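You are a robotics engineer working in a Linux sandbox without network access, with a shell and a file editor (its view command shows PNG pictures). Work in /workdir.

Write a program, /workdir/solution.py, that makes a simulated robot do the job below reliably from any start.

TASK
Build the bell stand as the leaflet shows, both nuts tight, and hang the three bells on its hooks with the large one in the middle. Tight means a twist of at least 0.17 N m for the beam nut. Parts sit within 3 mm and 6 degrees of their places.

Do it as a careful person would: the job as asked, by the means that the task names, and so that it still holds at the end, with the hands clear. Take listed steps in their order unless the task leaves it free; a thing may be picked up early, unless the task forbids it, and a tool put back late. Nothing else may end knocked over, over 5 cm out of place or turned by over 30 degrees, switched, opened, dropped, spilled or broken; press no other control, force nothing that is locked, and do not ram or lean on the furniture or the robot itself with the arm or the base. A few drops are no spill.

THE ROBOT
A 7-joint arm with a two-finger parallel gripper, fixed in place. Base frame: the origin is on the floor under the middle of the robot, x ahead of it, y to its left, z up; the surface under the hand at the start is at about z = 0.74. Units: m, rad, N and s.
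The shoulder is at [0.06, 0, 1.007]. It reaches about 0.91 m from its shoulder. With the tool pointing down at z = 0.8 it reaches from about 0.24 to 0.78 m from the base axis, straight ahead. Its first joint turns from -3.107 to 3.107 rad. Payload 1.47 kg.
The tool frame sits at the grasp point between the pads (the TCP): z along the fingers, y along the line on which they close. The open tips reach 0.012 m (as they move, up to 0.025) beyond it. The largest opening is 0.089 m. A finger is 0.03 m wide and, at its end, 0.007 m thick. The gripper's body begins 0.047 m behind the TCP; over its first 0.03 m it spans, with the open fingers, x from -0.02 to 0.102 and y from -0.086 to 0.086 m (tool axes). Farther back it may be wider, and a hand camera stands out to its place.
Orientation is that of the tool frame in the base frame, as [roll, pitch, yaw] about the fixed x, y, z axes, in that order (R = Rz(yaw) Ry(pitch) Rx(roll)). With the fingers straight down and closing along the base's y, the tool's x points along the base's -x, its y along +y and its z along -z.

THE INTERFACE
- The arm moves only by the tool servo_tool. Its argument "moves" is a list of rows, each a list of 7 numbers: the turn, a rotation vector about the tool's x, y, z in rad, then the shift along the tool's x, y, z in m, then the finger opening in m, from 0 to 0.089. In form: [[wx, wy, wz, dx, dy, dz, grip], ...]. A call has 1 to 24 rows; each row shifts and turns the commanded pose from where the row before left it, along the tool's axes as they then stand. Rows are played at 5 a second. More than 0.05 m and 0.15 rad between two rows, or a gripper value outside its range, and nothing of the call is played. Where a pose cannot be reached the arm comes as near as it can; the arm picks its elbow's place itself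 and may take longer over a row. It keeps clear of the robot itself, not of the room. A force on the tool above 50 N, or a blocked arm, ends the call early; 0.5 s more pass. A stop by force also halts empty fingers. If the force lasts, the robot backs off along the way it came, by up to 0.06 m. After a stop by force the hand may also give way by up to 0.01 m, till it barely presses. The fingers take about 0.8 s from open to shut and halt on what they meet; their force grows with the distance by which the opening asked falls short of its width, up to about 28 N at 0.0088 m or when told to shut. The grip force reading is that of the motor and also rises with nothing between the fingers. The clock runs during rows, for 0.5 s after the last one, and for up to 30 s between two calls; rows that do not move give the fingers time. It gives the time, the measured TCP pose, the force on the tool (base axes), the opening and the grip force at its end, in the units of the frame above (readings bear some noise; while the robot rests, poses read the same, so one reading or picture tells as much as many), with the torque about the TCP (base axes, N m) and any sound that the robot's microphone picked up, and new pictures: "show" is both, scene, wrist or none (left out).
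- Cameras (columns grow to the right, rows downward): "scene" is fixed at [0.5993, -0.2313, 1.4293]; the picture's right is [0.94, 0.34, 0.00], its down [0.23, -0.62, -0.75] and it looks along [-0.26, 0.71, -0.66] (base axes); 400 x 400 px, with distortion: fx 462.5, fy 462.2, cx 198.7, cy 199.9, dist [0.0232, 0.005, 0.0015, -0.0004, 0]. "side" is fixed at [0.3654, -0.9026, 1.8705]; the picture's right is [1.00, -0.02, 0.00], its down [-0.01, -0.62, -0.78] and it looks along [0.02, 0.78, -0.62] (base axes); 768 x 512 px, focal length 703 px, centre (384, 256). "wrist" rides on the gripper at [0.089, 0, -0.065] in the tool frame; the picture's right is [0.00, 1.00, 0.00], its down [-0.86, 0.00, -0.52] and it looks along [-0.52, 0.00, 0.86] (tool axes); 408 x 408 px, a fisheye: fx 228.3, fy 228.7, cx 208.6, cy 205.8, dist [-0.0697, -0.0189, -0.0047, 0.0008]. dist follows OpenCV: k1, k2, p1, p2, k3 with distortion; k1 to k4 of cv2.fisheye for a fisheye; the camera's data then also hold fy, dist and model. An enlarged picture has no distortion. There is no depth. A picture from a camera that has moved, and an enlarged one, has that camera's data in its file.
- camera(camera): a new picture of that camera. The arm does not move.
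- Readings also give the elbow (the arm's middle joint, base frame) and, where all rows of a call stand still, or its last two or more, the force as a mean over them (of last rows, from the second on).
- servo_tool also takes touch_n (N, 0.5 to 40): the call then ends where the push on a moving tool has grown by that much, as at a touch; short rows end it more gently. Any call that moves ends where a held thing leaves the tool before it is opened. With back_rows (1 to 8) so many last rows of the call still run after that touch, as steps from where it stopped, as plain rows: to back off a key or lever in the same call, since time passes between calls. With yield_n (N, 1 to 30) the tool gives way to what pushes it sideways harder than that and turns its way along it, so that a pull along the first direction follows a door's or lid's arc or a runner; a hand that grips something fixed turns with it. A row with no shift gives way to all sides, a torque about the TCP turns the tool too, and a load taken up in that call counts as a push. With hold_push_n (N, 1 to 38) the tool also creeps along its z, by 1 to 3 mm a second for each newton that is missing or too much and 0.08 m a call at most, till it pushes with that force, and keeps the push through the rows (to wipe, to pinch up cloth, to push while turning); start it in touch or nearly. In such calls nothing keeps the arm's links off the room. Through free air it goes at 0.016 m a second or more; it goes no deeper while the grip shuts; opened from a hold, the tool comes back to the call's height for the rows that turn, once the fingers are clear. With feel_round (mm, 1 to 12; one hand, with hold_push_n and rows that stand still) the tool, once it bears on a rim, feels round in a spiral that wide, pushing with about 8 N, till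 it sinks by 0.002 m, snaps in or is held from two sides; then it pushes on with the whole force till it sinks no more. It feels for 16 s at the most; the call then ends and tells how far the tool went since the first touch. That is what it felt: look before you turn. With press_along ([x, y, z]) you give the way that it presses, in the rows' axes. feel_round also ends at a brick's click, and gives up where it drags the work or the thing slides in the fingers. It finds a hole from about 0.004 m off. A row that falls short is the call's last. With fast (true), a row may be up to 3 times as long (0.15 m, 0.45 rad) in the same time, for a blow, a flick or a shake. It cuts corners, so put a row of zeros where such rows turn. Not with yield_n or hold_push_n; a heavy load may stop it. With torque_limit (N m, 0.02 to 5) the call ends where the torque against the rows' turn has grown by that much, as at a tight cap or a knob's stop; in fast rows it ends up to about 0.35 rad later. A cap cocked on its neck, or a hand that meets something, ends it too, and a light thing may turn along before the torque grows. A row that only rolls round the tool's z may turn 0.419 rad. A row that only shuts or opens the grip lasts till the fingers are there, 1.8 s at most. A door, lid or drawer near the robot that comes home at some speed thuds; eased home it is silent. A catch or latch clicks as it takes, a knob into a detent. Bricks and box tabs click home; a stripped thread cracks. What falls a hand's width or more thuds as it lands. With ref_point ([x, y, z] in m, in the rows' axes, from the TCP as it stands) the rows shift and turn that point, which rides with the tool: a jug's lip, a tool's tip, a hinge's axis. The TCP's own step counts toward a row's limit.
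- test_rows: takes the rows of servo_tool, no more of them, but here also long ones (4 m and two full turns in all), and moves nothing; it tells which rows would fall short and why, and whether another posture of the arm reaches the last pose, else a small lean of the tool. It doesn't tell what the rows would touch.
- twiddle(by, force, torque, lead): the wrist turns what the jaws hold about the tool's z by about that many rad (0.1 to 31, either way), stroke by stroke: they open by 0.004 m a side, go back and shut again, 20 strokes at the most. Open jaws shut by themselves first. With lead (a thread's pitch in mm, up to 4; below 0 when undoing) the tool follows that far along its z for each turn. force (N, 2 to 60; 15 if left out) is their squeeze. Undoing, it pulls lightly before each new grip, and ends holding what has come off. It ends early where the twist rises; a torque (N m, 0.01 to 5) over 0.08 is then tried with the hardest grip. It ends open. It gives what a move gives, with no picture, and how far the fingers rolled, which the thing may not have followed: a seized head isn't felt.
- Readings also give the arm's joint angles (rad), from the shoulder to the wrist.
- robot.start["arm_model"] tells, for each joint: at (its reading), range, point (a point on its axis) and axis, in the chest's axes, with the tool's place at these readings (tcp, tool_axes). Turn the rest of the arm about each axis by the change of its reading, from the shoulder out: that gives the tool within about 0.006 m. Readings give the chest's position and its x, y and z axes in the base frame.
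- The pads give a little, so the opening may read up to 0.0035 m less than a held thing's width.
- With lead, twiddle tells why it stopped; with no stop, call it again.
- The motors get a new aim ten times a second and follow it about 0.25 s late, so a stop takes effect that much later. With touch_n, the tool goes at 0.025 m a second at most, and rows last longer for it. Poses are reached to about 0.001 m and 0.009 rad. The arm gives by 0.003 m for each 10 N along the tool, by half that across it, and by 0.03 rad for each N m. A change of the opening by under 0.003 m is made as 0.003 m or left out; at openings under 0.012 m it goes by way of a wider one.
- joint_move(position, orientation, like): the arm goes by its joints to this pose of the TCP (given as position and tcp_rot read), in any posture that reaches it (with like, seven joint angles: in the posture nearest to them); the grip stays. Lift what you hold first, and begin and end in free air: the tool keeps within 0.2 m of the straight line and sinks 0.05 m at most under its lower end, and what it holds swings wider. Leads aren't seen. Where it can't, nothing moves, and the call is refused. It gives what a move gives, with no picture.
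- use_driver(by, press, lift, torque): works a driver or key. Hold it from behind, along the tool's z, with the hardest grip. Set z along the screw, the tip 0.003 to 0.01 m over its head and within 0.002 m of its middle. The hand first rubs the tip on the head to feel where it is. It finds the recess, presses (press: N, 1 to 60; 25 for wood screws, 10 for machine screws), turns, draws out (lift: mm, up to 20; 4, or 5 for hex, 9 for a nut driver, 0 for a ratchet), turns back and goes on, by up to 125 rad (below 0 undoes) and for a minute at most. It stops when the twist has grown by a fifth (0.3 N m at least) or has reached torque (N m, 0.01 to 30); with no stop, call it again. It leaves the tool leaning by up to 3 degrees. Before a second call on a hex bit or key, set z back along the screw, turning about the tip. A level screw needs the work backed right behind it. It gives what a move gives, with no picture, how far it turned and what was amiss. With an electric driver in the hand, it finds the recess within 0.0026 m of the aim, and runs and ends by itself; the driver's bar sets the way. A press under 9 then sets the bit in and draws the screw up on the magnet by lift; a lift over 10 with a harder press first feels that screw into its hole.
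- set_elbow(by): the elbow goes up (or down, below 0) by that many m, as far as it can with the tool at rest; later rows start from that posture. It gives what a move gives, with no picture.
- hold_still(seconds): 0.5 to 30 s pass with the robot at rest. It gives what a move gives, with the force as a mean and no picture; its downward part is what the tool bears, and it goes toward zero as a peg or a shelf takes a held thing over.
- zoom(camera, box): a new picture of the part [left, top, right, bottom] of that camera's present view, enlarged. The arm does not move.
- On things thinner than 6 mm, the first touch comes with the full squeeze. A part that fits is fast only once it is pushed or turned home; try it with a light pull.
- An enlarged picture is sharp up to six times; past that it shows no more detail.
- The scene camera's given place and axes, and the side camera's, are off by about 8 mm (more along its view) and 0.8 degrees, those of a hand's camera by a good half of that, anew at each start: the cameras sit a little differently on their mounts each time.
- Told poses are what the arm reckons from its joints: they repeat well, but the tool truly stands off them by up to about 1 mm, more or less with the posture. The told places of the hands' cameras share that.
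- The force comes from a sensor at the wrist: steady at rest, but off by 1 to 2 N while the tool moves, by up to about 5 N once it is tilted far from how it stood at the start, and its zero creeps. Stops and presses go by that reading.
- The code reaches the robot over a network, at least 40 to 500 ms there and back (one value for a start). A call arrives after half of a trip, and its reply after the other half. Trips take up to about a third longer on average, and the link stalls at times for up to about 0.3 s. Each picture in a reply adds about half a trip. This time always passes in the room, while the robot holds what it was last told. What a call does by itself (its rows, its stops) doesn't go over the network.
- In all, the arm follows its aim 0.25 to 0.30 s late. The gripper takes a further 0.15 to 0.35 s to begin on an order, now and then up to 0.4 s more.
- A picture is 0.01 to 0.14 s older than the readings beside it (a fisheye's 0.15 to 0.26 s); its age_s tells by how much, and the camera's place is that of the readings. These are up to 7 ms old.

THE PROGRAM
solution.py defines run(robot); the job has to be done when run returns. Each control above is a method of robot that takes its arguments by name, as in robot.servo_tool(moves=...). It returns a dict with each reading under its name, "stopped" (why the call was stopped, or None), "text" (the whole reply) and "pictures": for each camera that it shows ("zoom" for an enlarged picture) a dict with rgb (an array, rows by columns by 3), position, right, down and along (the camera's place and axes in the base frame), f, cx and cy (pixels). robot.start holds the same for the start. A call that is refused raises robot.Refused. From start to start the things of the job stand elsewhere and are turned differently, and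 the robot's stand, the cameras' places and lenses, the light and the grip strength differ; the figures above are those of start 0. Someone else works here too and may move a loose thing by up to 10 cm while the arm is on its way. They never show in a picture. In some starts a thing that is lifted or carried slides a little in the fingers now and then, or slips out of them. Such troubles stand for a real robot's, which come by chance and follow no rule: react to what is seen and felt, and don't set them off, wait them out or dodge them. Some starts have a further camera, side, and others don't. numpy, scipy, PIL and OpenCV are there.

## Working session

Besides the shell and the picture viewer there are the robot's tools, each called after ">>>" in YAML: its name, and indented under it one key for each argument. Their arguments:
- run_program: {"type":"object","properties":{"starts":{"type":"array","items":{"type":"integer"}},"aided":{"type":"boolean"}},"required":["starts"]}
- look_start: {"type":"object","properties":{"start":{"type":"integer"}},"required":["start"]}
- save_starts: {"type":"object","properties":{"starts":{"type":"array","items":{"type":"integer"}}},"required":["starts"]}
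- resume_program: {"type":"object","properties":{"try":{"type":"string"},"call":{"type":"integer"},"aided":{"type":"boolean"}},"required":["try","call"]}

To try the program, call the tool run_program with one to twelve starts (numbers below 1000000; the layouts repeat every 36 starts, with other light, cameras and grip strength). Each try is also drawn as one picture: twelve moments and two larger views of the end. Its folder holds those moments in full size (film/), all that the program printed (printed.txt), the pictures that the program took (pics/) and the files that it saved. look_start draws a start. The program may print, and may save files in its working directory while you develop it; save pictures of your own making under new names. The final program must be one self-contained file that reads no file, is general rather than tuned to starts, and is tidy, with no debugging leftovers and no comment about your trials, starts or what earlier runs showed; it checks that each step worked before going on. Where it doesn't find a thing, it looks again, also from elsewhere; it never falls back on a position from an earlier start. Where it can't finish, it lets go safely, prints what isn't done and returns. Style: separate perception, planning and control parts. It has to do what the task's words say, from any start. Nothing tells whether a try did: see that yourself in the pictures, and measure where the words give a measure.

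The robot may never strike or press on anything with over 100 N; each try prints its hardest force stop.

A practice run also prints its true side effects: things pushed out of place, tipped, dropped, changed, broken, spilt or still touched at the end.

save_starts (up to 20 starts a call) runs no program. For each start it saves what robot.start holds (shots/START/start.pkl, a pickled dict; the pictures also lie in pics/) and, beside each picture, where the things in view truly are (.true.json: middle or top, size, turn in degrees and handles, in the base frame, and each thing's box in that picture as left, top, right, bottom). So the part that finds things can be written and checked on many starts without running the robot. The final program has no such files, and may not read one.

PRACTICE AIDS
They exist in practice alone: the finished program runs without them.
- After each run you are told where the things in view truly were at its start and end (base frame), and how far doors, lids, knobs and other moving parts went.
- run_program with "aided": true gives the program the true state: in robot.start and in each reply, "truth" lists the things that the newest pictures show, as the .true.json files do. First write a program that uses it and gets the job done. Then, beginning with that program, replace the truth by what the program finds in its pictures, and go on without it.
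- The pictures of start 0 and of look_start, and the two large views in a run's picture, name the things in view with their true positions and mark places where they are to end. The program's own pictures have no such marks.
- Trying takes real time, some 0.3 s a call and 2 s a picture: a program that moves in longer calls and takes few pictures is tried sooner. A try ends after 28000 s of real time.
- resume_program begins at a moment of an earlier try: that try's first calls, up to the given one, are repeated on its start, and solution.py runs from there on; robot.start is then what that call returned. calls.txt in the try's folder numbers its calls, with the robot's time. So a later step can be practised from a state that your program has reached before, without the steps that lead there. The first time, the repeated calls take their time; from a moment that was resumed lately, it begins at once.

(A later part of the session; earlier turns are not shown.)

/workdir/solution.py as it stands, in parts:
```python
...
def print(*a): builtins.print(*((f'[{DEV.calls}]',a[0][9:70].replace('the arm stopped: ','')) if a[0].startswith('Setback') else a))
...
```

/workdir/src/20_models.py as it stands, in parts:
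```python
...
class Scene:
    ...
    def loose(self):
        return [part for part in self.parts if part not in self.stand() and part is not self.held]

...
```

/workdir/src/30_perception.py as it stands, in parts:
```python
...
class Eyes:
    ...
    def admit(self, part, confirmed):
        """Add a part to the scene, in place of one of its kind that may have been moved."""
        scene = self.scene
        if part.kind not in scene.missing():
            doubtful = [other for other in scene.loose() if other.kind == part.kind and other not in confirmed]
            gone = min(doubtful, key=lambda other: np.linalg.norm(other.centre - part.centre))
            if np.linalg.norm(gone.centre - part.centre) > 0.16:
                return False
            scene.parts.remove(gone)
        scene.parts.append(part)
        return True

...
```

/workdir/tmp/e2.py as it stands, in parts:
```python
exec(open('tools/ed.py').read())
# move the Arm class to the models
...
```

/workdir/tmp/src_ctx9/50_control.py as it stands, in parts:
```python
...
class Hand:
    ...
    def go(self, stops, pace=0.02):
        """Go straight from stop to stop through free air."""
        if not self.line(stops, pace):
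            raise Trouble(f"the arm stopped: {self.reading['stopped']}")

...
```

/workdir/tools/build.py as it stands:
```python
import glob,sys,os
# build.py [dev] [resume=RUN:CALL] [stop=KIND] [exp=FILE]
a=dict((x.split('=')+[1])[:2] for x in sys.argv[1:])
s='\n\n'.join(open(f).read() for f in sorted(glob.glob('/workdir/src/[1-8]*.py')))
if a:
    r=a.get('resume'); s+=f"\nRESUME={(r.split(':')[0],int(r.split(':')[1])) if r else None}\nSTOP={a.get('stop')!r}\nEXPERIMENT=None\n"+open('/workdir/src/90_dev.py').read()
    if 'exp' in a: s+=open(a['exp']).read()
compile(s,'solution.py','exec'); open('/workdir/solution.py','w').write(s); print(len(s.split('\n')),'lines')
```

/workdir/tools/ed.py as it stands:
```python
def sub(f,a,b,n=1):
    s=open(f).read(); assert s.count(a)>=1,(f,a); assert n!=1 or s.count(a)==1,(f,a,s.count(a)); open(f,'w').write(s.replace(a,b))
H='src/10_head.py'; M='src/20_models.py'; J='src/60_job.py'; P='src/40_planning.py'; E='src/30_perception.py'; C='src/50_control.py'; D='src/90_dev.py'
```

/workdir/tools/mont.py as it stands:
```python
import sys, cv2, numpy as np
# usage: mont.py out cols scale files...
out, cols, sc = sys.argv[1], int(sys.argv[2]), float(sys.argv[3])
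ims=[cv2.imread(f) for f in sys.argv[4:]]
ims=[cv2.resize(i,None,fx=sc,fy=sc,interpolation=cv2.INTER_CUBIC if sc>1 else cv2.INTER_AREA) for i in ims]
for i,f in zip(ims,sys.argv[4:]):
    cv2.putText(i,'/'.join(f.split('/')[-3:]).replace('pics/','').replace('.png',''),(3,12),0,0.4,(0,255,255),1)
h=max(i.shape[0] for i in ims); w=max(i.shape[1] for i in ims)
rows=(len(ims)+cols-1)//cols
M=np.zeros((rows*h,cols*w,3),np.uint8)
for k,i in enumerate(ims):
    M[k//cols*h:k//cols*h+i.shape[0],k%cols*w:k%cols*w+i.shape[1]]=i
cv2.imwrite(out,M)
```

```bash
cd /workdir; grep -ohE "sound[^|]*" runs/02[5-9]_*/log.txt | sed -E 's/[0-9.]+//g' | sort | uniq -c | sort -rn | head; cat shots/0/pics/000_scene.true.json | head -60; python3 tools/mont.py tmp/m.png 2 1.5 start0/pics/000_scene.png start0/pics/000_side.png
```

```text
{"time_s": 0.0, "things": [{"name": "bell stand base", "centre": [0.398, 0.352, 0.813], "size": [0.236, 0.078, 0.146], "yaw": -105.0, "tilt": 0, "foot_top_z": [0.74, 0.886], "box": [148, 175, 247, 304]}, {"name": "hook beam", "centre": [0.194, 0.705, 0.762], "size": [0.22, 0.051, 0.044], "yaw": 8.0, "tilt": 0, "foot_top_z": [0.74, 0.784], "box": [138, 124, 217, 148]}, {"name": "brass pillar", "centre": [0.264, 0.543, 0.792], "size": [0.027, 0.027, 0.104], "yaw": 26.0, "tilt": 0, "foot_top_z": [0.74, 0.844], "box": [169, 145, 181, 188]}, {"name": "brass pillar", "centre": [0.346, 0.488, 0.792], "size": [0.027, 0.027, 0.104], "yaw": 158.0, "tilt": 0, "foot_top_z": [0.74, 0.844], "box": [194, 167, 206, 211]}, {"name": "small bell", "centre": [0.522, 0.185, 0.77], "size": [0.039, 0.039, 0.06], "yaw": 5.0, "tilt": 0, "foot_top_z": [0.74, 0.8], "box": [223, 326, 248, 359]}, {"name": "large bell", "centre": [0.611, 0.21, 0.775], "size": [0.051, 0.051, 0.071], "yaw": 66.0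, "tilt": 0, "foot_top_z": [0.74, 0.811], "box": [276, 325, 309, 368]}, {"name": "small bell", "centre": [0.633, 0.291, 0.77], "size": [0.039, 0.039, 0.06], "yaw": -118.0, "tilt": 0, "foot_top_z": [0.74, 0.8], "box": [302, 295, 326, 328]}, {"name": "beam nut", "centre": [0.268, 0.428, 0.752], "size": [0.025, 0.025, 0.033], "yaw": 4.0, "tilt": 93, "foot_top_z": [0.739, 0.766], "box": [147, 205, 164, 218]}, {"name": "beam nut", "centre": [0.111, 0.555, 0.752], "size": [0.025, 0.025, 0.033], "yaw": -142.0, "tilt": 93, "foot_top_z": [0.739, 0.766], "box": [111, 157, 126, 168]}, {"name": "bell stand leaflet", "centre": [0.528, 0.567, 0.873], "size": [0.42, 0.193, 0.265], "yaw": -46.0, "tilt": 0, "foot_top_z": [0.74, 1.005], "box": [210, 51, 402, 288]}]}
```

View /workdir/tmp/m.png

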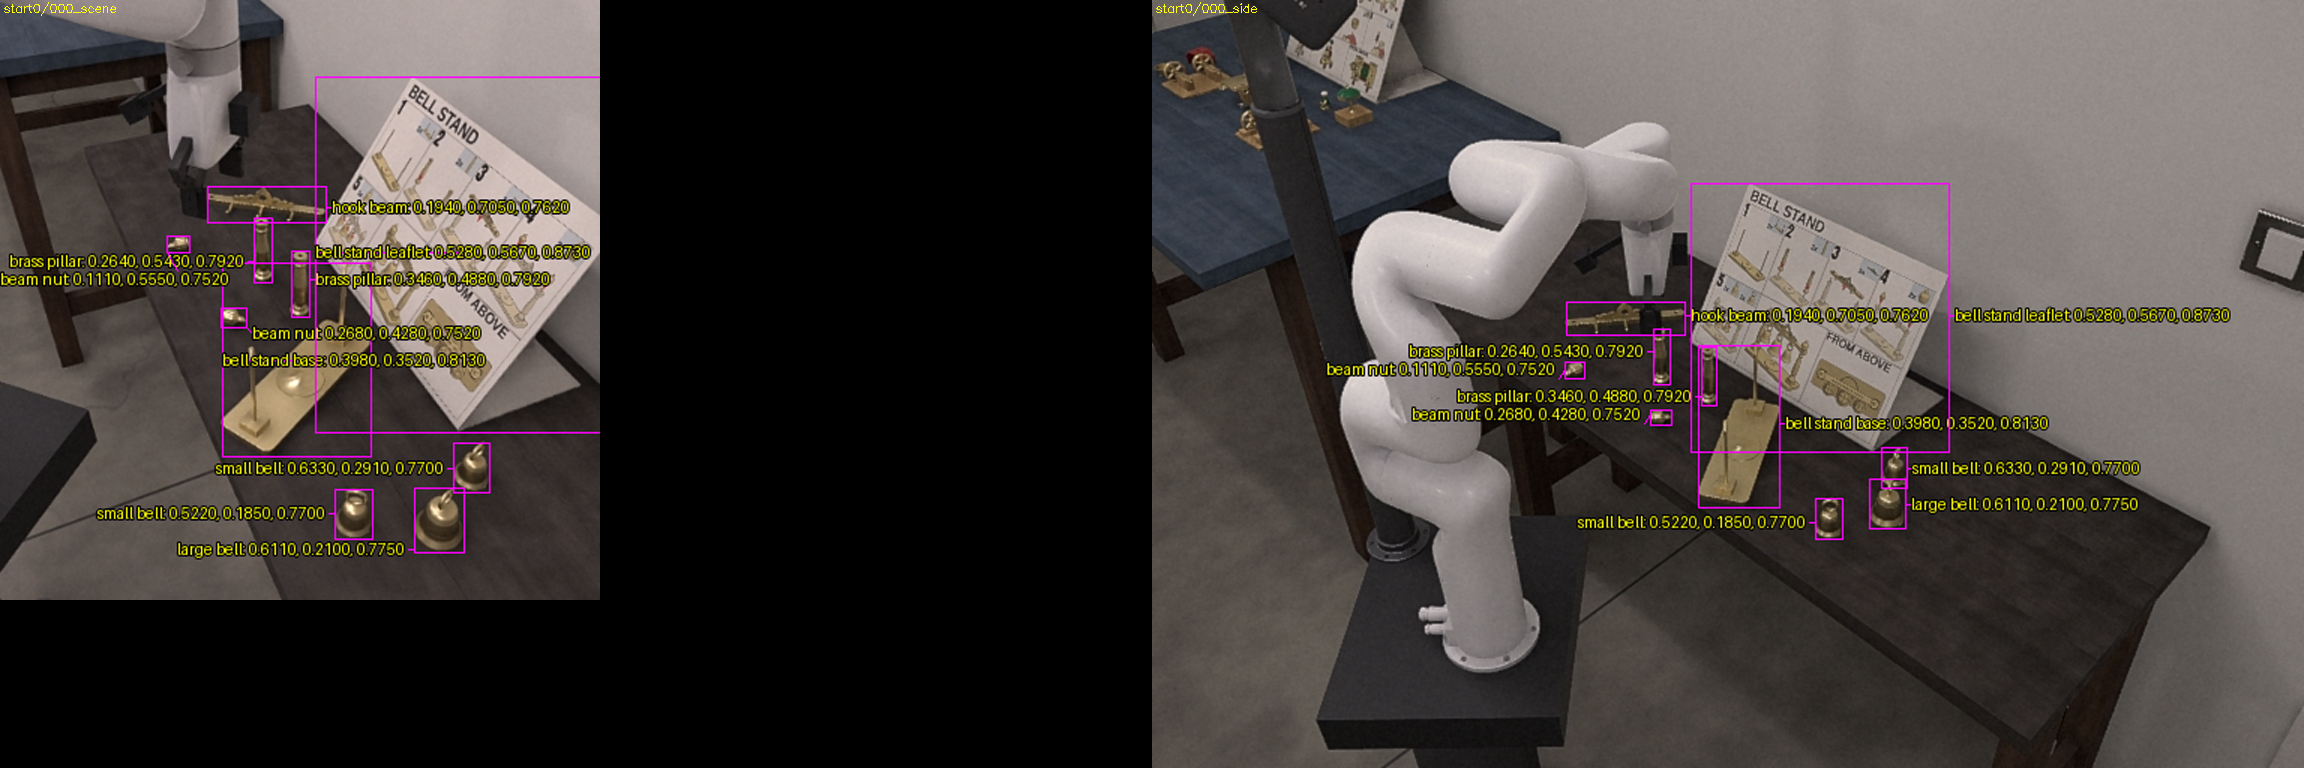

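View /workdir/runs/029_start58/film.png

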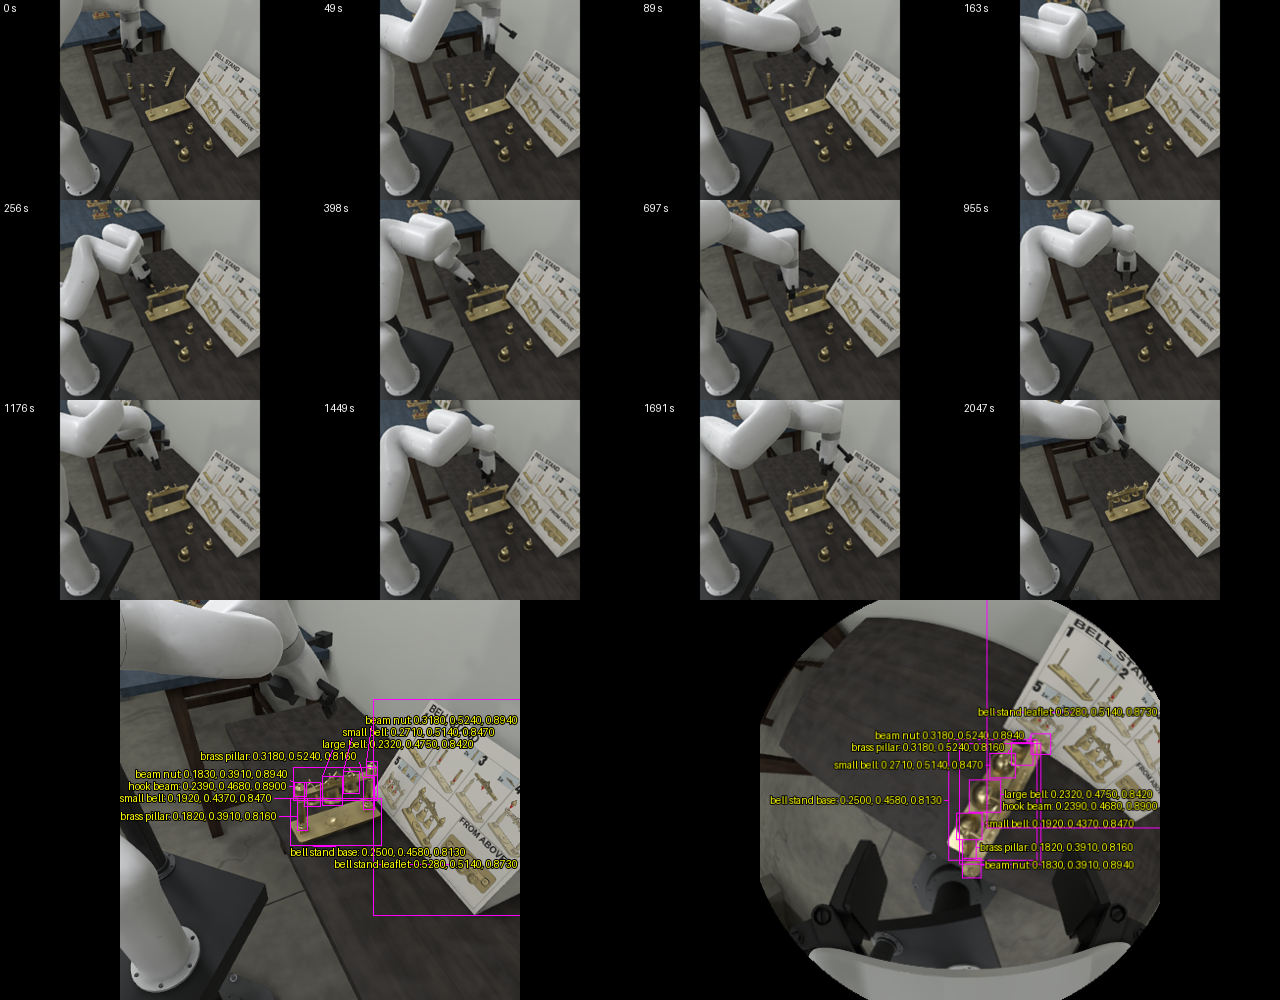

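```bash
cd /workdir && python3 tools/build.py && cp solution.py tmp/final_candidate.py && awk '{ if (length>110) n++; if (length>100) m++ } END {print n, m}' solution.py; awk 'length>110 {print FILENAME": "FNR": "length}' src/[1-8]*.py; python3 -m pyflakes solution.py 2>&1 | head; python3 - <<'EOF'
import ast,re,collections
src=open('/workdir/solution.py').read(); t=ast.parse(src)
names=collections.Counter(re.findall(r'[A-Za-z_]\w*',src))
for n in ast.walk(t):
    if isinstance(n,(ast.FunctionDef,ast.ClassDef)) and names[n.name]<2: print('unused def',n.name)
    if isinstance(n,ast.Name) and isinstance(n.ctx,ast.Store) and names[n.id]<2: print('unused name',n.id,n.lineno)
    if isinstance(n,ast.Attribute) and isinstance(n.ctx,ast.Store) and names[n.attr]<2: print('unused attr',n.attr,n.lineno)
for f in ast.walk(t):
    if isinstance(f,ast.FunctionDef):
        loads={n.id for n in ast.walk(f) if isinstance(n,ast.Name) and isinstance(n.ctx,ast.Load)}
        stores={n.id for n in ast.walk(f) if isinstance(n,ast.Name) and isinstance(n.ctx,ast.Store)}|{a.arg for a in f.args.args}
        u=[s for s in stores-loads if s not in('_','self')]
        if u: print(f.name,f.lineno,u)
EOF
grep -n "#" solution.py | grep -v "^[0-9]*:# ==" | cut -c1-170
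```

```text
2582 lines
2 101
src/30_perception.py: 693: 111
src/40_planning.py: 13: 112
python3.13: No module named pyflakes
126:# Models
133:THREAD, PITCH = 6.3 * MM, 1 * MM  # how far a nut runs down its rod, and how far in a turn
280:        self.examined = False  # whether its pose comes from several sides at once
395:        self.offsets = np.zeros(7)  # how far the joints truly stand off their readings
467:RING_PATH = np.array([(0, -88, 8), (0, -37, 8), (0, -27, 3), (0, -27, -3.5)]) * MM  # beam's frame
475:        self.leaflet = self.wall = None  # their poses
476:        self.ground = None  # a Solid over that part of the table where things have stood
478:        self.held = self.grip = None  # the part in the hand, and its pose in the tool frame
479:        self.last_seen = {}  # for a kind, where one of it was when it went missing
585:# Perception
606:        self.error = np.zeros(6)  # shift and turn
1326:        if part.kind == "nut" and not part.upright:  # end on, it looks much the same either way round
1362:# Planning
1365:Grasp = namedtuple("Grasp", "grip width opening cost drag")  # grip: the part in the tool frame
1366:Move = namedtuple("Move", "grasp goal seat cost")  # with no seat, the goal is on the table
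1367:Nudge = namedtuple("Nudge", "tool way pressing")  # where the shut fingers start, and how they go on
1369:BACK_OFF = shift(-0.07 * Z)  # from a grasp to where the hand comes in from and leaves to
1373:SAFE_TIP = {"pillar": 0, "beam": 36, "nut": 12, "small bell": 24, "large bell": 24}  # degrees; it rights itself
1375:NUT_GRIP = shift((fingertip(25 * MM) + 2.5 * MM) * Z) @ spin(np.pi * Y)  # upright, on the tool's axis
1530:WAISTS = {"pillar": [(0, 45, 21), (0, 68, 19), (0, 22, 21), (0, 95, 19)],  # y, z and width
1545:            if tool[:3, 2] @ axis < -0.1 and part.kind != "beam":  # keep the fingertips off its foot
1547:            for along in np.outer([0, 3, 6, 9], MM * unit(axis * (1, 1, 0))):  # and off its flare
1609:        self.attempt = None  # the tool pose that is being tried
1610:        self.shunned = deque(maxlen=8)  # the latest of those that led nowhere
1735:        if part.tip > 170 * DEG and part is not self.scene.held:  # on its head, it has to be laid down
1800:        if grasp.drag:  # the part may touch something where it starts
1965:# Control
1973:        self.order, self.opening = self.told_pose, OPEN  # what the arm and the fingers were last told
2085:# The job
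2088:MOST_STEPS, MOST_SETBACKS = 200, 15  # in all, and since a part last went into its seat
2090:SNUG, TIGHT, FULL_TWIST = 0.08, 0.18, 0.35  # N m
2100:        self.move = None  # what is being done with the part in the hand
2101:        self.tries = 0  # how often it has been offered to its seat
2102:        self.doubts = 0  # how often a part could not be made out in the hand, since the last was seated
2103:        self.way_out = []  # poses that lead from a tight place back to free air
2105:    # ---- getting about
2162:    # ---- finding the things
2235:    # ---- taking a part
2256:            if self.move.seat is None:  # so that no detour is made again and again
2340:    # ---- placing a part
2485:    # ---- checking
2505:    # ---- the whole
```

```bash
cd /workdir && python3 - <<'EOF'
exec(open('tools/ed.py').read())
sub(P,'''SAFE_TIP = {"pillar": 0, "beam": 36, "nut": 12, "small bell": 24, "large bell": 24}  # degrees; it rights itself
''','''# From so many degrees of tip a part rights itself when it is let go.
SAFE_TIP = {"pillar": 0, "beam": 36, "nut": 12, "small bell": 24, "large bell": 24}
''')
sub(E,'''            doubtful = [other for other in scene.loose() if other.kind == part.kind and other not in confirmed]
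''','''            doubtful = [other for other in scene.loose()
                        if other.kind == part.kind and other not in confirmed]
''')
EOF
python3 tools/build.py dev
```

```text
2736 lines
```

>>> run_program:
  starts: [61,72,73,74,75,76,77,78,79,80,81,82]
  aided: true

```text
start 61: the program ran to its end; ended at 1125 s after 453 calls; force stops 0; side effects: none; picture: runs/030_start61/film.png
truly, at the start (base frame, m): bell stand base middle [0.514, 0.325, 0.813], turned 97.0 degrees; hook beam middle [0.689, 0.446, 0.762], turned 121.0 degrees; brass pillar middle [0.462, 0.526, 0.792], turned -157.0 degrees; brass pillar middle [0.423, 0.283, 0.792], turned 86.0 degrees; small bell middle [0.513, 0.084, 0.77], turned 29.0 degrees; large bell middle [0.604, -0.17, 0.775], turned 10.0 degrees; small bell middle [0.501, -0.103, 0.77], turned -149.0 degrees; beam nut middle [0.445, 0.137, 0.752], turned 43.0 degrees; beam nut middle [0.594, 0.147, 0.752], turned 139.0 degrees; bell stand leaflet middle [0.762, 0.097, 0.873], turned -91.0 degrees
truly, at the end (base frame, m): bell stand base middle [0.514, 0.325, 0.813], turned 97.0 degrees; hook beam middle [0.498, 0.323, 0.89], turned -83.0 degrees; brass pillar middle [0.503, 0.419, 0.816], turned 47.0 degrees; brass pillar middle [0.526, 0.231, 0.816], turned 153.0 degrees; small bell middle [0.496, 0.268, 0.847], turned 97.0 degrees; large bell middle [0.489, 0.322, 0.842], turned 97.0 degrees; small bell middle [0.481, 0.377, 0.847], turned -83.0 degrees; beam nut middle [0.503, 0.419, 0.894], turned 109.0 degrees; beam nut middle [0.526, 0.231, 0.894], turned -131.0 degrees
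The stand is built and the bells hang.

start 72: the program ran to its end; ended at 964 s after 381 calls; force stops 0; side effects: none; picture: runs/030_start72/film.png
truly, at the start (base frame, m): bell stand base middle [0.398, 0.352, 0.813], turned -105.0 degrees; hook beam middle [0.194, 0.705, 0.762], turned 8.0 degrees; brass pillar middle [0.264, 0.543, 0.792], turned 26.0 degrees; brass pillar middle [0.346, 0.488, 0.792], turned 158.0 degrees; small bell middle [0.522, 0.185, 0.77], turned 5.0 degrees; large bell middle [0.611, 0.21, 0.775], turned 66.0 degrees; small bell middle [0.633, 0.291, 0.77], turned -118.0 degrees; beam nut middle [0.268, 0.428, 0.752], turned 4.0 degrees; beam nut middle [0.111, 0.555, 0.752], turned -142.0 degrees; bell stand leaflet middle [0.528, 0.567, 0.873], turned -46.0 degrees
truly, at the end (base frame, m): bell stand base middle [0.398, 0.351, 0.813], turned -106.0 degrees; hook beam middle [0.415, 0.346, 0.89], turned 74.0 degrees; brass pillar middle [0.424, 0.442, 0.816], turned 56.0 degrees; brass pillar middle [0.372, 0.259, 0.816], turned 24.0 degrees; small bell middle [0.411, 0.29, 0.847], turned 75.0 degrees; large bell middle [0.426, 0.343, 0.842], turned 74.0 degrees; small bell middle [0.44, 0.396, 0.847], turned -106.0 degrees; beam nut middle [0.424, 0.442, 0.894], turned 114.0 degrees; beam nut middle [0.372, 0.259, 0.894], turned -50.0 degrees; bell stand leaflet middle [0.528, 0.567, 0.873], turned -46.0 degrees
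The stand is built and the bells hang.

start 73: the program ran to its end; ended at 1286 s after 557 calls; force stops 0; side effects: none; picture: runs/030_start73/film.png
truly, at the start (base frame, m): bell stand base middle [0.445, 0.173, 0.813], turned 86.0 degrees; hook beam middle [0.619, 0.503, 0.762], turned 163.0 degrees; brass pillar middle [0.692, 0.377, 0.792], turned -6.0 degrees; brass pillar middle [0.42, 0.557, 0.792], turned 134.0 degrees; small bell middle [0.374, -0.013, 0.77], turned -167.0 degrees; large bell middle [0.59, -0.251, 0.775], turned -84.0 degrees; small bell middle [0.458, -0.081, 0.77], turned 26.0 degrees; beam nut middle [0.36, 0.174, 0.752], turned 141.0 degrees; beam nut middle [0.373, 0.459, 0.752], turned -168.0 degrees; bell stand leaflet middle [0.649, 0.108, 0.873], turned -91.0 degrees
truly, at the end (base frame, m): bell stand base middle [0.446, 0.173, 0.813], turned 87.0 degrees; hook beam middle [0.43, 0.174, 0.89], turned -94.0 degrees; brass pillar middle [0.44, 0.078, 0.816], turned -124.0 degrees; brass pillar middle [0.451, 0.267, 0.816], turned 25.0 degrees; small bell middle [0.415, 0.12, 0.847], turned -94.0 degrees; large bell middle [0.42, 0.174, 0.842], turned -94.0 degrees; small bell middle [0.423, 0.23, 0.847], turned 86.0 degrees; beam nut middle [0.452, 0.268, 0.894], turned 56.0 degrees; beam nut middle [0.441, 0.078, 0.894], turned 96.0 degrees; bell stand leaflet middle [0.649, 0.108, 0.873], turned -91.0 degrees
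truly, parts that move: light switch rocker turns from -7 (shut) to 7 (open) degrees: 7 at the start, 7 to 7 on the way, 7 at the end
[153] ex base 0.88 [0, -2, 79] 0
[202] ex nut 0.98 [-61, 112, 13] 89
[249] the pillar did not go onto its rod.
The stand is built and the bells hang.

start 74: the program ran to its end; ended at 1285 s after 570 calls; force stops 0; side effects: none; picture: runs/030_start74/film.png
truly, at the start (base frame, m): bell stand base middle [0.318, 0.467, 0.813], turned -28.0 degrees; hook beam middle [0.132, 0.769, 0.762], turned 63.0 degrees; brass pillar middle [0.082, 0.521, 0.792], turned -12.0 degrees; brass pillar middle [0.004, 0.588, 0.792], turned 53.0 degrees; small bell middle [0.218, 0.386, 0.77], turned 135.0 degrees; large bell middle [0.482, 0.308, 0.775], turned 67.0 degrees; small bell middle [0.3, 0.33, 0.77], turned 32.0 degrees; beam nut middle [0.141, 0.447, 0.752], turned -167.0 degrees; beam nut middle [0.134, 0.634, 0.752], turned -42.0 degrees
truly, at the end (base frame, m): bell stand base middle [0.318, 0.467, 0.813], turned -28.0 degrees; hook beam middle [0.311, 0.452, 0.89], turned -27.0 degrees; brass pillar middle [0.402, 0.423, 0.816], turned 146.0 degrees; brass pillar middle [0.234, 0.51, 0.816], turned -21.0 degrees; small bell middle [0.258, 0.468, 0.847], turned 153.0 degrees; large bell middle [0.306, 0.443, 0.842], turned 153.0 degrees; small bell middle [0.355, 0.418, 0.847], turned -27.0 degrees; beam nut middle [0.234, 0.511, 0.894], turned -116.0 degrees; beam nut middle [0.402, 0.423, 0.894], turned 138.0 degrees; bell stand leaflet middle [0.505, 0.547, 0.873], turned -44.0 degrees
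[68] stopped in row 6: the held thing left the to
[100] ex pillar 0.92 [234, 47, 52] 0
[455] stopped in row 7: the held thing left the to
[491] ex small bell 0.93 [5, 64, 30] 0
The stand is built and the bells hang.

start 75: the program ran to its end; ended at 1223 s after 533 calls; force stops 0; side effects: none; picture: runs/030_start75/film.png
truly, at the start (base frame, m): bell stand base middle [0.239, 0.325, 0.813], turned 164.0 degrees; hook beam middle [0.217, 0.635, 0.762], turned -140.0 degrees; brass pillar middle [0.281, 0.459, 0.792], turned 28.0 degrees; brass pillar middle [0.092, 0.497, 0.792], turned -43.0 degrees; small bell middle [0.389, 0.157, 0.77], turned 142.0 degrees; large bell middle [0.406, 0.366, 0.775], turned -82.0 degrees; small bell middle [0.622, 0.145, 0.77], turned -93.0 degrees; beam nut middle [-0.004, 0.548, 0.752], turned -10.0 degrees; beam nut middle [0.047, 0.644, 0.752], turned -177.0 degrees; bell stand leaflet middle [0.483, 0.498, 0.873], turned -45.0 degrees
truly, at the end (base frame, m): bell stand base middle [0.239, 0.325, 0.813], turned 164.0 degrees; hook beam middle [0.244, 0.341, 0.89], turned 164.0 degrees; brass pillar middle [0.147, 0.351, 0.816], turned -75.0 degrees; brass pillar middle [0.331, 0.298, 0.816], turned -79.0 degrees; small bell middle [0.195, 0.368, 0.847], turned 163.0 degrees; large bell middle [0.247, 0.352, 0.842], turned -16.0 degrees; small bell middle [0.3, 0.337, 0.847], turned 159.0 degrees; beam nut middle [0.148, 0.351, 0.894], turned 111.0 degrees; beam nut middle [0.33, 0.298, 0.894], turned 66.0 degrees; bell stand leaflet middle [0.483, 0.498, 0.873], turned -45.0 degrees
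[217] ex nut 0.98 [273, -253, 12] 93
The stand is built and the bells hang.

start 76: the program ran to its end; ended at 1378 s after 457 calls; force stops 0; side effects: none; picture: runs/030_start76/film.png
truly, at the start (base frame, m): bell stand base middle [0.507, 0.202, 0.813], turned -86.0 degrees; hook beam middle [0.487, 0.569, 0.762], turned 84.0 degrees; brass pillar middle [0.364, 0.405, 0.792], turned 93.0 degrees; brass pillar middle [0.589, 0.512, 0.792], turned 91.0 degrees; small bell middle [0.387, 0.306, 0.77], turned -58.0 degrees; large bell middle [0.507, -0.046, 0.775], turned -18.0 degrees; small bell middle [0.389, 0.151, 0.77], turned -158.0 degrees; beam nut middle [0.387, 0.665, 0.752], turned -131.0 degrees; beam nut middle [0.498, 0.39, 0.752], turned -30.0 degrees; bell stand leaflet middle [0.695, 0.185, 0.873], turned -89.0 degrees
truly, at the end (base frame, m): bell stand base middle [0.507, 0.202, 0.813], turned -86.0 degrees; hook beam middle [0.491, 0.201, 0.89], turned -86.0 degrees; brass pillar middle [0.513, 0.107, 0.816], turned -98.0 degrees; brass pillar middle [0.5, 0.297, 0.816], turned 49.0 degrees; small bell middle [0.478, 0.255, 0.847], turned -87.0 degrees; large bell middle [0.481, 0.201, 0.842], turned 94.0 degrees; small bell middle [0.485, 0.145, 0.847], turned -86.0 degrees; beam nut middle [0.513, 0.108, 0.894], turned -119.0 degrees; beam nut middle [0.5, 0.297, 0.894], turned -62.0 degrees; bell stand leaflet middle [0.695, 0.185, 0.873], turned -89.0 degrees
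[220] the first nut is not tight yet.
[273] ex nut 0.98 [188, -4, 12] 92
The stand is built and the bells hang.

start 77: the program ran to its end; ended at 983 s after 409 calls; force stops 0; side effects: none; picture: runs/030_start77/film.png
truly, at the start (base frame, m): bell stand base middle [0.345, 0.527, 0.813], turned -40.0 degrees; hook beam middle [0.115, 0.759, 0.762], turned 87.0 degrees; brass pillar middle [0.178, 0.605, 0.792], turned 170.0 degrees; brass pillar middle [0.213, 0.659, 0.792], turned 132.0 degrees; small bell middle [0.423, 0.241, 0.77], turned 32.0 degrees; large bell middle [0.508, 0.351, 0.775], turned -56.0 degrees; small bell middle [0.326, 0.357, 0.77], turned 140.0 degrees; beam nut middle [0.287, 0.417, 0.752], turned 114.0 degrees; beam nut middle [0.026, 0.652, 0.752], turned -112.0 degrees
truly, at the end (base frame, m): bell stand base middle [0.345, 0.527, 0.813], turned -41.0 degrees; hook beam middle [0.335, 0.516, 0.89], turned -40.0 degrees; brass pillar middle [0.417, 0.466, 0.816], turned 39.0 degrees; brass pillar middle [0.272, 0.589, 0.816], turned 61.0 degrees; small bell middle [0.37, 0.472, 0.847], turned 140.0 degrees; large bell middle [0.328, 0.508, 0.842], turned -40.0 degrees; small bell middle [0.286, 0.544, 0.847], turned 140.0 degrees; beam nut middle [0.273, 0.589, 0.894], turned -59.0 degrees; beam nut middle [0.417, 0.466, 0.894], turned -57.0 degrees; bell stand leaflet middle [0.554, 0.568, 0.873], turned -45.0 degrees
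The stand is built and the bells hang.

start 78: the program ran to its end; ended at 905 s after 369 calls; force stops 0; side effects: none; picture: runs/030_start78/film.png
truly, at the start (base frame, m): bell stand base middle [0.33, 0.466, 0.813], turned -38.0 degrees; hook beam middle [0.034, 0.668, 0.762], turned -11.0 degrees; brass pillar middle [0.238, 0.604, 0.792], turned 78.0 degrees; brass pillar middle [0.179, 0.449, 0.792], turned 149.0 degrees; small bell middle [0.253, 0.359, 0.77], turned 130.0 degrees; large bell middle [0.476, 0.303, 0.775], turned 88.0 degrees; small bell middle [0.427, 0.226, 0.77], turned 127.0 degrees; beam nut middle [0.079, 0.499, 0.752], turned -89.0 degrees; beam nut middle [0.189, 0.707, 0.752], turned -91.0 degrees
truly, at the end (base frame, m): bell stand base middle [0.33, 0.466, 0.813], turned -38.0 degrees; hook beam middle [0.319, 0.453, 0.89], turned -38.0 degrees; brass pillar middle [0.255, 0.524, 0.816], turned 85.0 degrees; brass pillar middle [0.404, 0.406, 0.816], turned 81.0 degrees; small bell middle [0.355, 0.41, 0.847], turned 142.0 degrees; large bell middle [0.311, 0.444, 0.842], turned 142.0 degrees; small bell middle [0.268, 0.479, 0.847], turned 142.0 degrees; beam nut middle [0.404, 0.407, 0.894], turned 95.0 degrees; beam nut middle [0.255, 0.525, 0.894], turned 125.0 degrees; bell stand leaflet middle [0.495, 0.548, 0.873], turned -45.0 degrees
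The stand is built and the bells hang.

start 79: the program ran to its end; ended at 1164 s after 423 calls; force stops 0; side effects: none; picture: runs/030_start79/film.png
truly, at the start (base frame, m): bell stand base middle [0.479, 0.321, 0.813], turned 84.0 degrees; hook beam middle [0.659, 0.458, 0.762], turned -110.0 degrees; brass pillar middle [0.346, 0.461, 0.792], turned -157.0 degrees; brass pillar middle [0.345, 0.272, 0.792], turned -76.0 degrees; small bell middle [0.484, -0.057, 0.77], turned -126.0 degrees; large bell middle [0.403, -0.116, 0.775], turned 35.0 degrees; small bell middle [0.448, 0.026, 0.77], turned -126.0 degrees; beam nut middle [0.345, 0.393, 0.752], turned 11.0 degrees; beam nut middle [0.44, 0.541, 0.752], turned -155.0 degrees
truly, at the end (base frame, m): bell stand base middle [0.479, 0.321, 0.813], turned 84.0 degrees; hook beam middle [0.464, 0.323, 0.89], turned -96.0 degrees; brass pillar middle [0.489, 0.415, 0.816], turned 61.0 degrees; brass pillar middle [0.469, 0.227, 0.816], turned 173.0 degrees; small bell middle [0.461, 0.378, 0.847], turned 84.0 degrees; large bell middle [0.454, 0.323, 0.842], turned -96.0 degrees; small bell middle [0.449, 0.269, 0.847], turned -96.0 degrees; beam nut middle [0.489, 0.415, 0.894], turned -41.0 degrees; beam nut middle [0.469, 0.227, 0.894], turned -70.0 degrees; bell stand leaflet middle [0.667, 0.104, 0.873], turned -91.0 degrees
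The stand is built and the bells hang.

start 80: the program ran to its end; ended at 1199 s after 502 calls; force stops 0; side effects: none; picture: runs/030_start80/film.png
truly, at the start (base frame, m): bell stand base middle [0.482, 0.473, 0.813], turned -38.0 degrees; hook beam middle [0.128, 0.64, 0.762], turned -42.0 degrees; brass pillar middle [0.363, 0.663, 0.792], turned -154.0 degrees; brass pillar middle [0.151, 0.795, 0.792], turned -44.0 degrees; small bell middle [0.49, 0.32, 0.77], turned -54.0 degrees; large bell middle [0.544, 0.258, 0.775], turned 66.0 degrees; small bell middle [0.497, 0.184, 0.77], turned -106.0 degrees; beam nut middle [0.411, 0.417, 0.752], turned -165.0 degrees; beam nut middle [0.243, 0.536, 0.752], turned -158.0 degrees
truly, at the end (base frame, m): bell stand base middle [0.482, 0.473, 0.813], turned -38.0 degrees; hook beam middle [0.472, 0.461, 0.89], turned -37.0 degrees; brass pillar middle [0.407, 0.531, 0.816], turned -161.0 degrees; brass pillar middle [0.557, 0.415, 0.816], turned -36.0 degrees; small bell middle [0.423, 0.487, 0.847], turned -37.0 degrees; large bell middle [0.467, 0.453, 0.842], turned 143.0 degrees; small bell middle [0.51, 0.42, 0.847], turned -37.0 degrees; beam nut middle [0.557, 0.415, 0.894], turned -53.0 degrees; beam nut middle [0.407, 0.531, 0.894], turned 160.0 degrees; bell stand leaflet middle [0.632, 0.568, 0.873], turned -44.0 degrees
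[131] the fingers missed the beam.
[166] the beam has gone past its seat.
[179] the beam has gone past its seat.
[231] ex beam 0.97 [150, 99, 22] 0
The stand is built and the bells hang.

start 81: the program ran to its end; ended at 1245 s after 431 calls; force stops 0; side effects: none; picture: runs/030_start81/film.png
truly, at the start (base frame, m): bell stand base middle [0.434, 0.06, 0.813], turned 39.0 degrees; hook beam middle [0.628, 0.447, 0.762], turned 143.0 degrees; brass pillar middle [0.38, 0.425, 0.792], turned 66.0 degrees; brass pillar middle [0.507, 0.304, 0.792], turned -38.0 degrees; small bell middle [0.493, -0.176, 0.77], turned -38.0 degrees; large bell middle [0.512, -0.102, 0.775], turned -5.0 degrees; small bell middle [0.369, -0.22, 0.77], turned 32.0 degrees; beam nut middle [0.387, 0.336, 0.752], turned 28.0 degrees; beam nut middle [0.493, 0.238, 0.752], turned -21.0 degrees
truly, at the end (base frame, m): bell stand base middle [0.434, 0.06, 0.813], turned 38.0 degrees; hook beam middle [0.444, 0.048, 0.89], turned 38.0 degrees; brass pillar middle [0.359, 0.001, 0.816], turned 89.0 degrees; brass pillar middle [0.508, 0.119, 0.816], turned -150.0 degrees; small bell middle [0.494, 0.074, 0.847], turned 38.0 degrees; large bell middle [0.451, 0.04, 0.842], turned 39.0 degrees; small bell middle [0.407, 0.006, 0.847], turned 38.0 degrees; beam nut middle [0.508, 0.119, 0.894], turned 70.0 degrees; beam nut middle [0.359, 0.001, 0.894], turned 141.0 degrees; bell stand leaflet middle [0.683, 0.034, 0.873], turned -89.0 degrees
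[271] ex nut 0.98 [157, 101, 12] 92
The stand is built and the bells hang.

start 82: the program ran to its end; ended at 1353 s after 612 calls; force stops 0; side effects: none; picture: runs/030_start82/film.png
truly, at the start (base frame, m): bell stand base middle [0.399, 0.16, 0.813], turned -6.0 degrees; hook beam middle [0.633, 0.383, 0.762], turned 116.0 degrees; brass pillar middle [0.489, 0.332, 0.792], turned -170.0 degrees; brass pillar middle [0.404, 0.359, 0.792], turned -40.0 degrees; small bell middle [0.421, 0.011, 0.77], turned -132.0 degrees; large bell middle [0.349, -0.29, 0.775], turned -162.0 degrees; small bell middle [0.5, 0.003, 0.77], turned 35.0 degrees; beam nut middle [0.289, -0.097, 0.752], turned -158.0 degrees; beam nut middle [0.497, 0.392, 0.752], turned 91.0 degrees
truly, at the end (base frame, m): bell stand base middle [0.398, 0.159, 0.813], turned -7.0 degrees; hook beam middle [0.4, 0.175, 0.89], turned 173.0 degrees; brass pillar middle [0.492, 0.149, 0.816], turned 118.0 degrees; brass pillar middle [0.304, 0.169, 0.816], turned 88.0 degrees; small bell middle [0.456, 0.178, 0.847], turned -9.0 degrees; large bell middle [0.402, 0.186, 0.842], turned -3.0 degrees; small bell middle [0.347, 0.192, 0.847], turned 173.0 degrees; beam nut middle [0.304, 0.17, 0.894], turned 39.0 degrees; beam nut middle [0.492, 0.148, 0.894], turned -154.0 degrees
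truly, parts that move: light switch rocker turns from -7 (shut) to 7 (open) degrees: 7 at the start, 7 to 7 on the way, 7 at the end
[410] stopped in row 6: the held thing left the to
[442] ex small bell 0.49 [-57, -24, 111] 3
[487] ex small bell 0.87 [122, 61, 16] 98
[548] ex small bell 0.93 [-12, 312, 12] 105
The stand is built and the bells hang.
```

```bash
cd /workdir; for r in 75 82; do echo == $r; grep -E "fit (small|large) bell" runs/030_start$r/log.txt | tail -n 16 | sed -E 's/ +/ /g; s/, /,/g; s/\[[0-9.,]{25,}\]//' | cut -c1-190; done
```

```text
== 75
[448 1107s] fit large bell [ 0.98 414.1 ] moved [-0.2 -2. 0.1] [0.1 0. 1.5] [0.4061,0.3662,0.7748] yaw -82.2 tilt 0.1 ERR [0.1,0.2,-0.2] true yaw -82.0 tilt 0
[454 1116s] fit large bell held [ 0.93 300. ] moved [-0.1 0.2 0.1] [-0.2 0. -0.1] [0.4064,0.3662,0.7941] yaw -82.1 tilt 0.2 ERR [0.4,-0.8,-0.9] true yaw -82.0 tilt 0
[459 1122s] fit large bell held [ 0.9 298. ]  moved [-0. 0. 0.1] [-0. 0.1 0.1] [0.4562,0.2431,0.7942] yaw -83.6 tilt 0.2 ERR [0.2,0.1,-0.8] true yaw -83.0 tilt 0
[465 1132s] fit large bell [ 0.97 410.1 ] moved [ 0.4 0.1 -0.4] [ 0.1 0.1 -0. ] [0.4565,0.2434,0.7747] yaw -83.7 tilt 0.1 ERR [0.5,0.4,-0.3] true yaw -83.0 tilt 0
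[469 1136s] fit large bell [ 0.95 435.7 ] moved [ 0.2 -0.3 -0.6] [-0.1 0. 0.6] [0.4568,0.2431,0.7745] yaw -83.1 tilt 0.1 ERR [0.8,0.1,-0.5] true yaw -83.0 tilt 0
[475 1145s] fit large bell held [ 0.91 273.5 ] moved [ 0.2 -0.1 -0.1] [ 0.1 -0.3 0. ] [0.4571,0.2432,0.7946] yaw -83.3 tilt 0.6 ERR [0.1,-0.8,-0.4] true yaw -83.0 tilt 0
[483 1154s] fit large bell held [ 0.68 131.6 ]  moved [ 0.8 0.8 19.8] [-0.7 3.3 0.3] [0.2638,0.4061,0.8323] yaw -16.8 tilt 3.4 ERR [-0.2,-1.9,-0.7] true yaw -107.0 tilt 0
[488 1161s] fit large bell held [ 0.75 219.9 ]  moved [0.2 0.2 0.9] [-0.1 -3.3 0. ] [0.2146,0.483,0.7932] yaw -16.9 tilt 3.2 ERR [-0.4,0.0,-0.8] true yaw -107.0 tilt 3
[494 1172s] fit large bell BAD [ 0.63 397.4 ] [0.63,0.64,0.63] moved [-0.1 0.4 -0.3] [-0. 0. -1.4] [0.214,0.4819,0.7748] yaw -18.3 tilt 0.0 ERR [0.0,-0.1,-0.2] true yaw -107.0 tilt 0
[500 1178s] fit large bell [ 0.94 423.5 ] moved [0.7 0.5 0.9] [0.1 0. 0.8] [0.2145,0.4815,0.7747] yaw 73.2 tilt 0.1 ERR [0.5,-0.5,-0.3] true yaw -107.0 tilt 0
[506 1187s] fit large bell held [ 0.89 268.9 ]  moved [-1.1 0.1 -0. ] [-0.1 -0.4 0.3] [0.214,0.4814,0.7945] yaw 72.8 tilt 0.4 ERR [-0.0,-0.6,-0.5] true yaw -107.0 tilt 0
[513 1198s] fit large bell held [ 0.84 229.5 ]  moved [0.1 0. 0.2] [-0. 0.5 -0.2] [0.2645,0.4098,0.8513] yaw 163.7 tilt 0.5 ERR [0.5,-0.2,-1.7] true yaw -16.0 tilt 0
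[523 1214s] fit large bell [ 0.96 264.4 ] moved [-0.7 0.6 -0.2] [ 0.3 1. -0.2] [0.2469,0.3521,0.841] yaw 163.5 tilt 1.0 ERR [-0.1,0.1,-1.0] true yaw -16.0 tilt 1
[530 1219s] fit large bell [ 0.88 167.4 ] [0.88,0.89,0.89] moved [ 0. 0.2 -0.5] [ 0. -0. 0.6] [0.2469,0.3519,0.8409] yaw 164.0 tilt 1.0 ERR [-0.1,-0.1,-1.1] true yaw -16.0 tilt 1
[531 1219s] fit small bell [ 0.97 127.5 ] moved [-0.2 1.4 -0.8] [ 0.6 -0.1 2.8] [0.2996,0.3366,0.8459] yaw -18.8 tilt 1.6 ERR [-0.4,-0.4,-1.1] true yaw 159.0 tilt 1
[532 1219s] fit small bell [ 0.93 117.3 ] moved [ 0. 1.1 -0.6] [ 0.4 -0.1 -1.8] [0.1946,0.3676,0.8458] yaw -18.0 tilt 0.9 ERR [-0.4,-0.4,-1.2] true yaw 163.0 tilt 1
== 82
[492 1162s] fit small bell [ 0.88 281.5 ] [0.88,0.88,0.88] moved [ 0.2 -0.3 -0.1] [-0.9 0.1 0.4] [0.2701,0.1118,0.7551] yaw 162.4 tilt 98.0 ERR [0.1,-0.2,0.1] true yaw 162.0 tilt 98
[498 1171s] fit small bell held [ 0.73 237.8 ]  moved [ 0.5 0.1 -0.2] [ 0.8 -0.2 0.2] [0.2702,0.1113,0.7743] yaw 161.5 tilt 98.4 ERR [0.2,-0.7,-0.7] true yaw 161.0 tilt 99
[506 1182s] fit small bell held [ 0.84 237.3 ]  moved [ 1.8 0.4 -0.2] [ 1. -4. 0.9] [0.4448,-0.163,0.7793] yaw 159.9 tilt 104.8 ERR [0.8,-0.0,-0.7] true yaw 179.0 tilt 105
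[512 1191s] fit small bell held [ 0.91 88.5 ] moved [-0.1 -0.1 0.1] [-0.1 0. -0.2] [0.4445,-0.1629,0.8209] yaw 94.7 tilt 24.1 ERR [-0.5,0.1,-1.1] true yaw -86.0 tilt 24
[518 1200s] fit small bell BAD [ 0.13 151. ] [0.13,0.13,0.11] moved [-1.1 -0.9 0. ] [ 0. -0. -0.7] [0.4454,-0.1759,0.7694] yaw 94.5 tilt 0.0 ERR [69.4,-22.9,17.4] true yaw -91.0 tilt 106
[553 1274s] fit small bell [ 0.94 315. ] moved [ 0.3 -0.2 -0.1] [0.5 0.1 0.2] [0.3759,-0.1529,0.7513] yaw -175.4 tilt 105.3 ERR [-0.1,0.1,-0.7] true yaw -91.0 tilt 106
[559 1282s] fit small bell held [ 0.77 325. ]  moved [1. 0. 0.4] [-0.6 0.3 -0.4] [0.3771,-0.1528,0.771] yaw -175.4 tilt 105.4 ERR [0.1,0.2,-0.0] true yaw -92.0 tilt 106
[567 1293s] fit small bell held [ 0.78 328. ]  moved [ 0.4 0. -0.2] [-0.2 0.3 -0. ] [0.4513,-0.1519,0.7935] yaw -6.0 tilt 24.2 ERR [0.3,1.1,-0.5] true yaw -5.0 tilt 24
[573 1303s] fit small bell [ 0.85 283. ] [0.85,0.85,0.85] moved [-4. -7.7 0.4] [ 0. 0. -1.1] [0.4521,-0.1493,0.7697] yaw -5.4 tilt 0.0 ERR [0.1,0.7,-0.3] true yaw -4.0 tilt 0
[578 1308s] fit small bell [ 0.99 404.3 ] moved [-0. -0.1 0.3] [ 0.1 -0. 1.4] [0.452,-0.1494,0.77] yaw -4.0 tilt 0.1 ERR [0.0,0.6,0.0] true yaw -4.0 tilt 0
[584 1317s] fit small bell held [ 0.96 273. ] moved [-0. 0.5 -0.6] [-0.4 -0.1 0.4] [0.4517,-0.1491,0.7898] yaw -4.3 tilt 0.1 ERR [-0.3,0.9,-0.2] true yaw -4.0 tilt 0
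[593 1331s] fit small bell held [ 0.96 229.2 ] moved [-0.1 0.6 0.3] [-0.2 -1.1 2.8] [0.4631,0.2399,0.8572] yaw -9.5 tilt 1.3 ERR [0.1,0.9,0.2] true yaw -12.0 tilt 1
[602 1345s] fit small bell [ 0.97 274.7 ] moved [-1.4 -0. 0.4] [ 0.3 1.5 -2.1] [0.4558,0.1793,0.8473] yaw -8.9 tilt 1.6 ERR [-0.2,1.3,0.3] true yaw -9.0 tilt 2
[609 1350s] fit large bell [ 0.97 231.3 ] moved [-0.3 -0.6 -0.4] [-0. 0. 0.1] [0.4016,0.1879,0.8414] yaw 176.6 tilt 0.5 ERR [-0.4,1.9,-0.6] true yaw -3.0 tilt 1
[610 1350s] fit small bell [ 0.96 225.6 ] moved [-0. -0.5 -0.2] [0.1 0. 0.1] [0.4557,0.1798,0.8472] yaw -8.8 tilt 1.7 ERR [-0.3,1.8,0.2] true yaw -9.0 tilt 2
[611 1350s] fit small bell [ 1. 230.8] moved [ 0.1 -0. -0.4] [-0. -0.1 -0.6] [0.3469,0.1937,0.8468] yaw -7.4 tilt 0.3 ERR [-0.1,1.7,-0.2] true yaw 173.0 tilt 0
```

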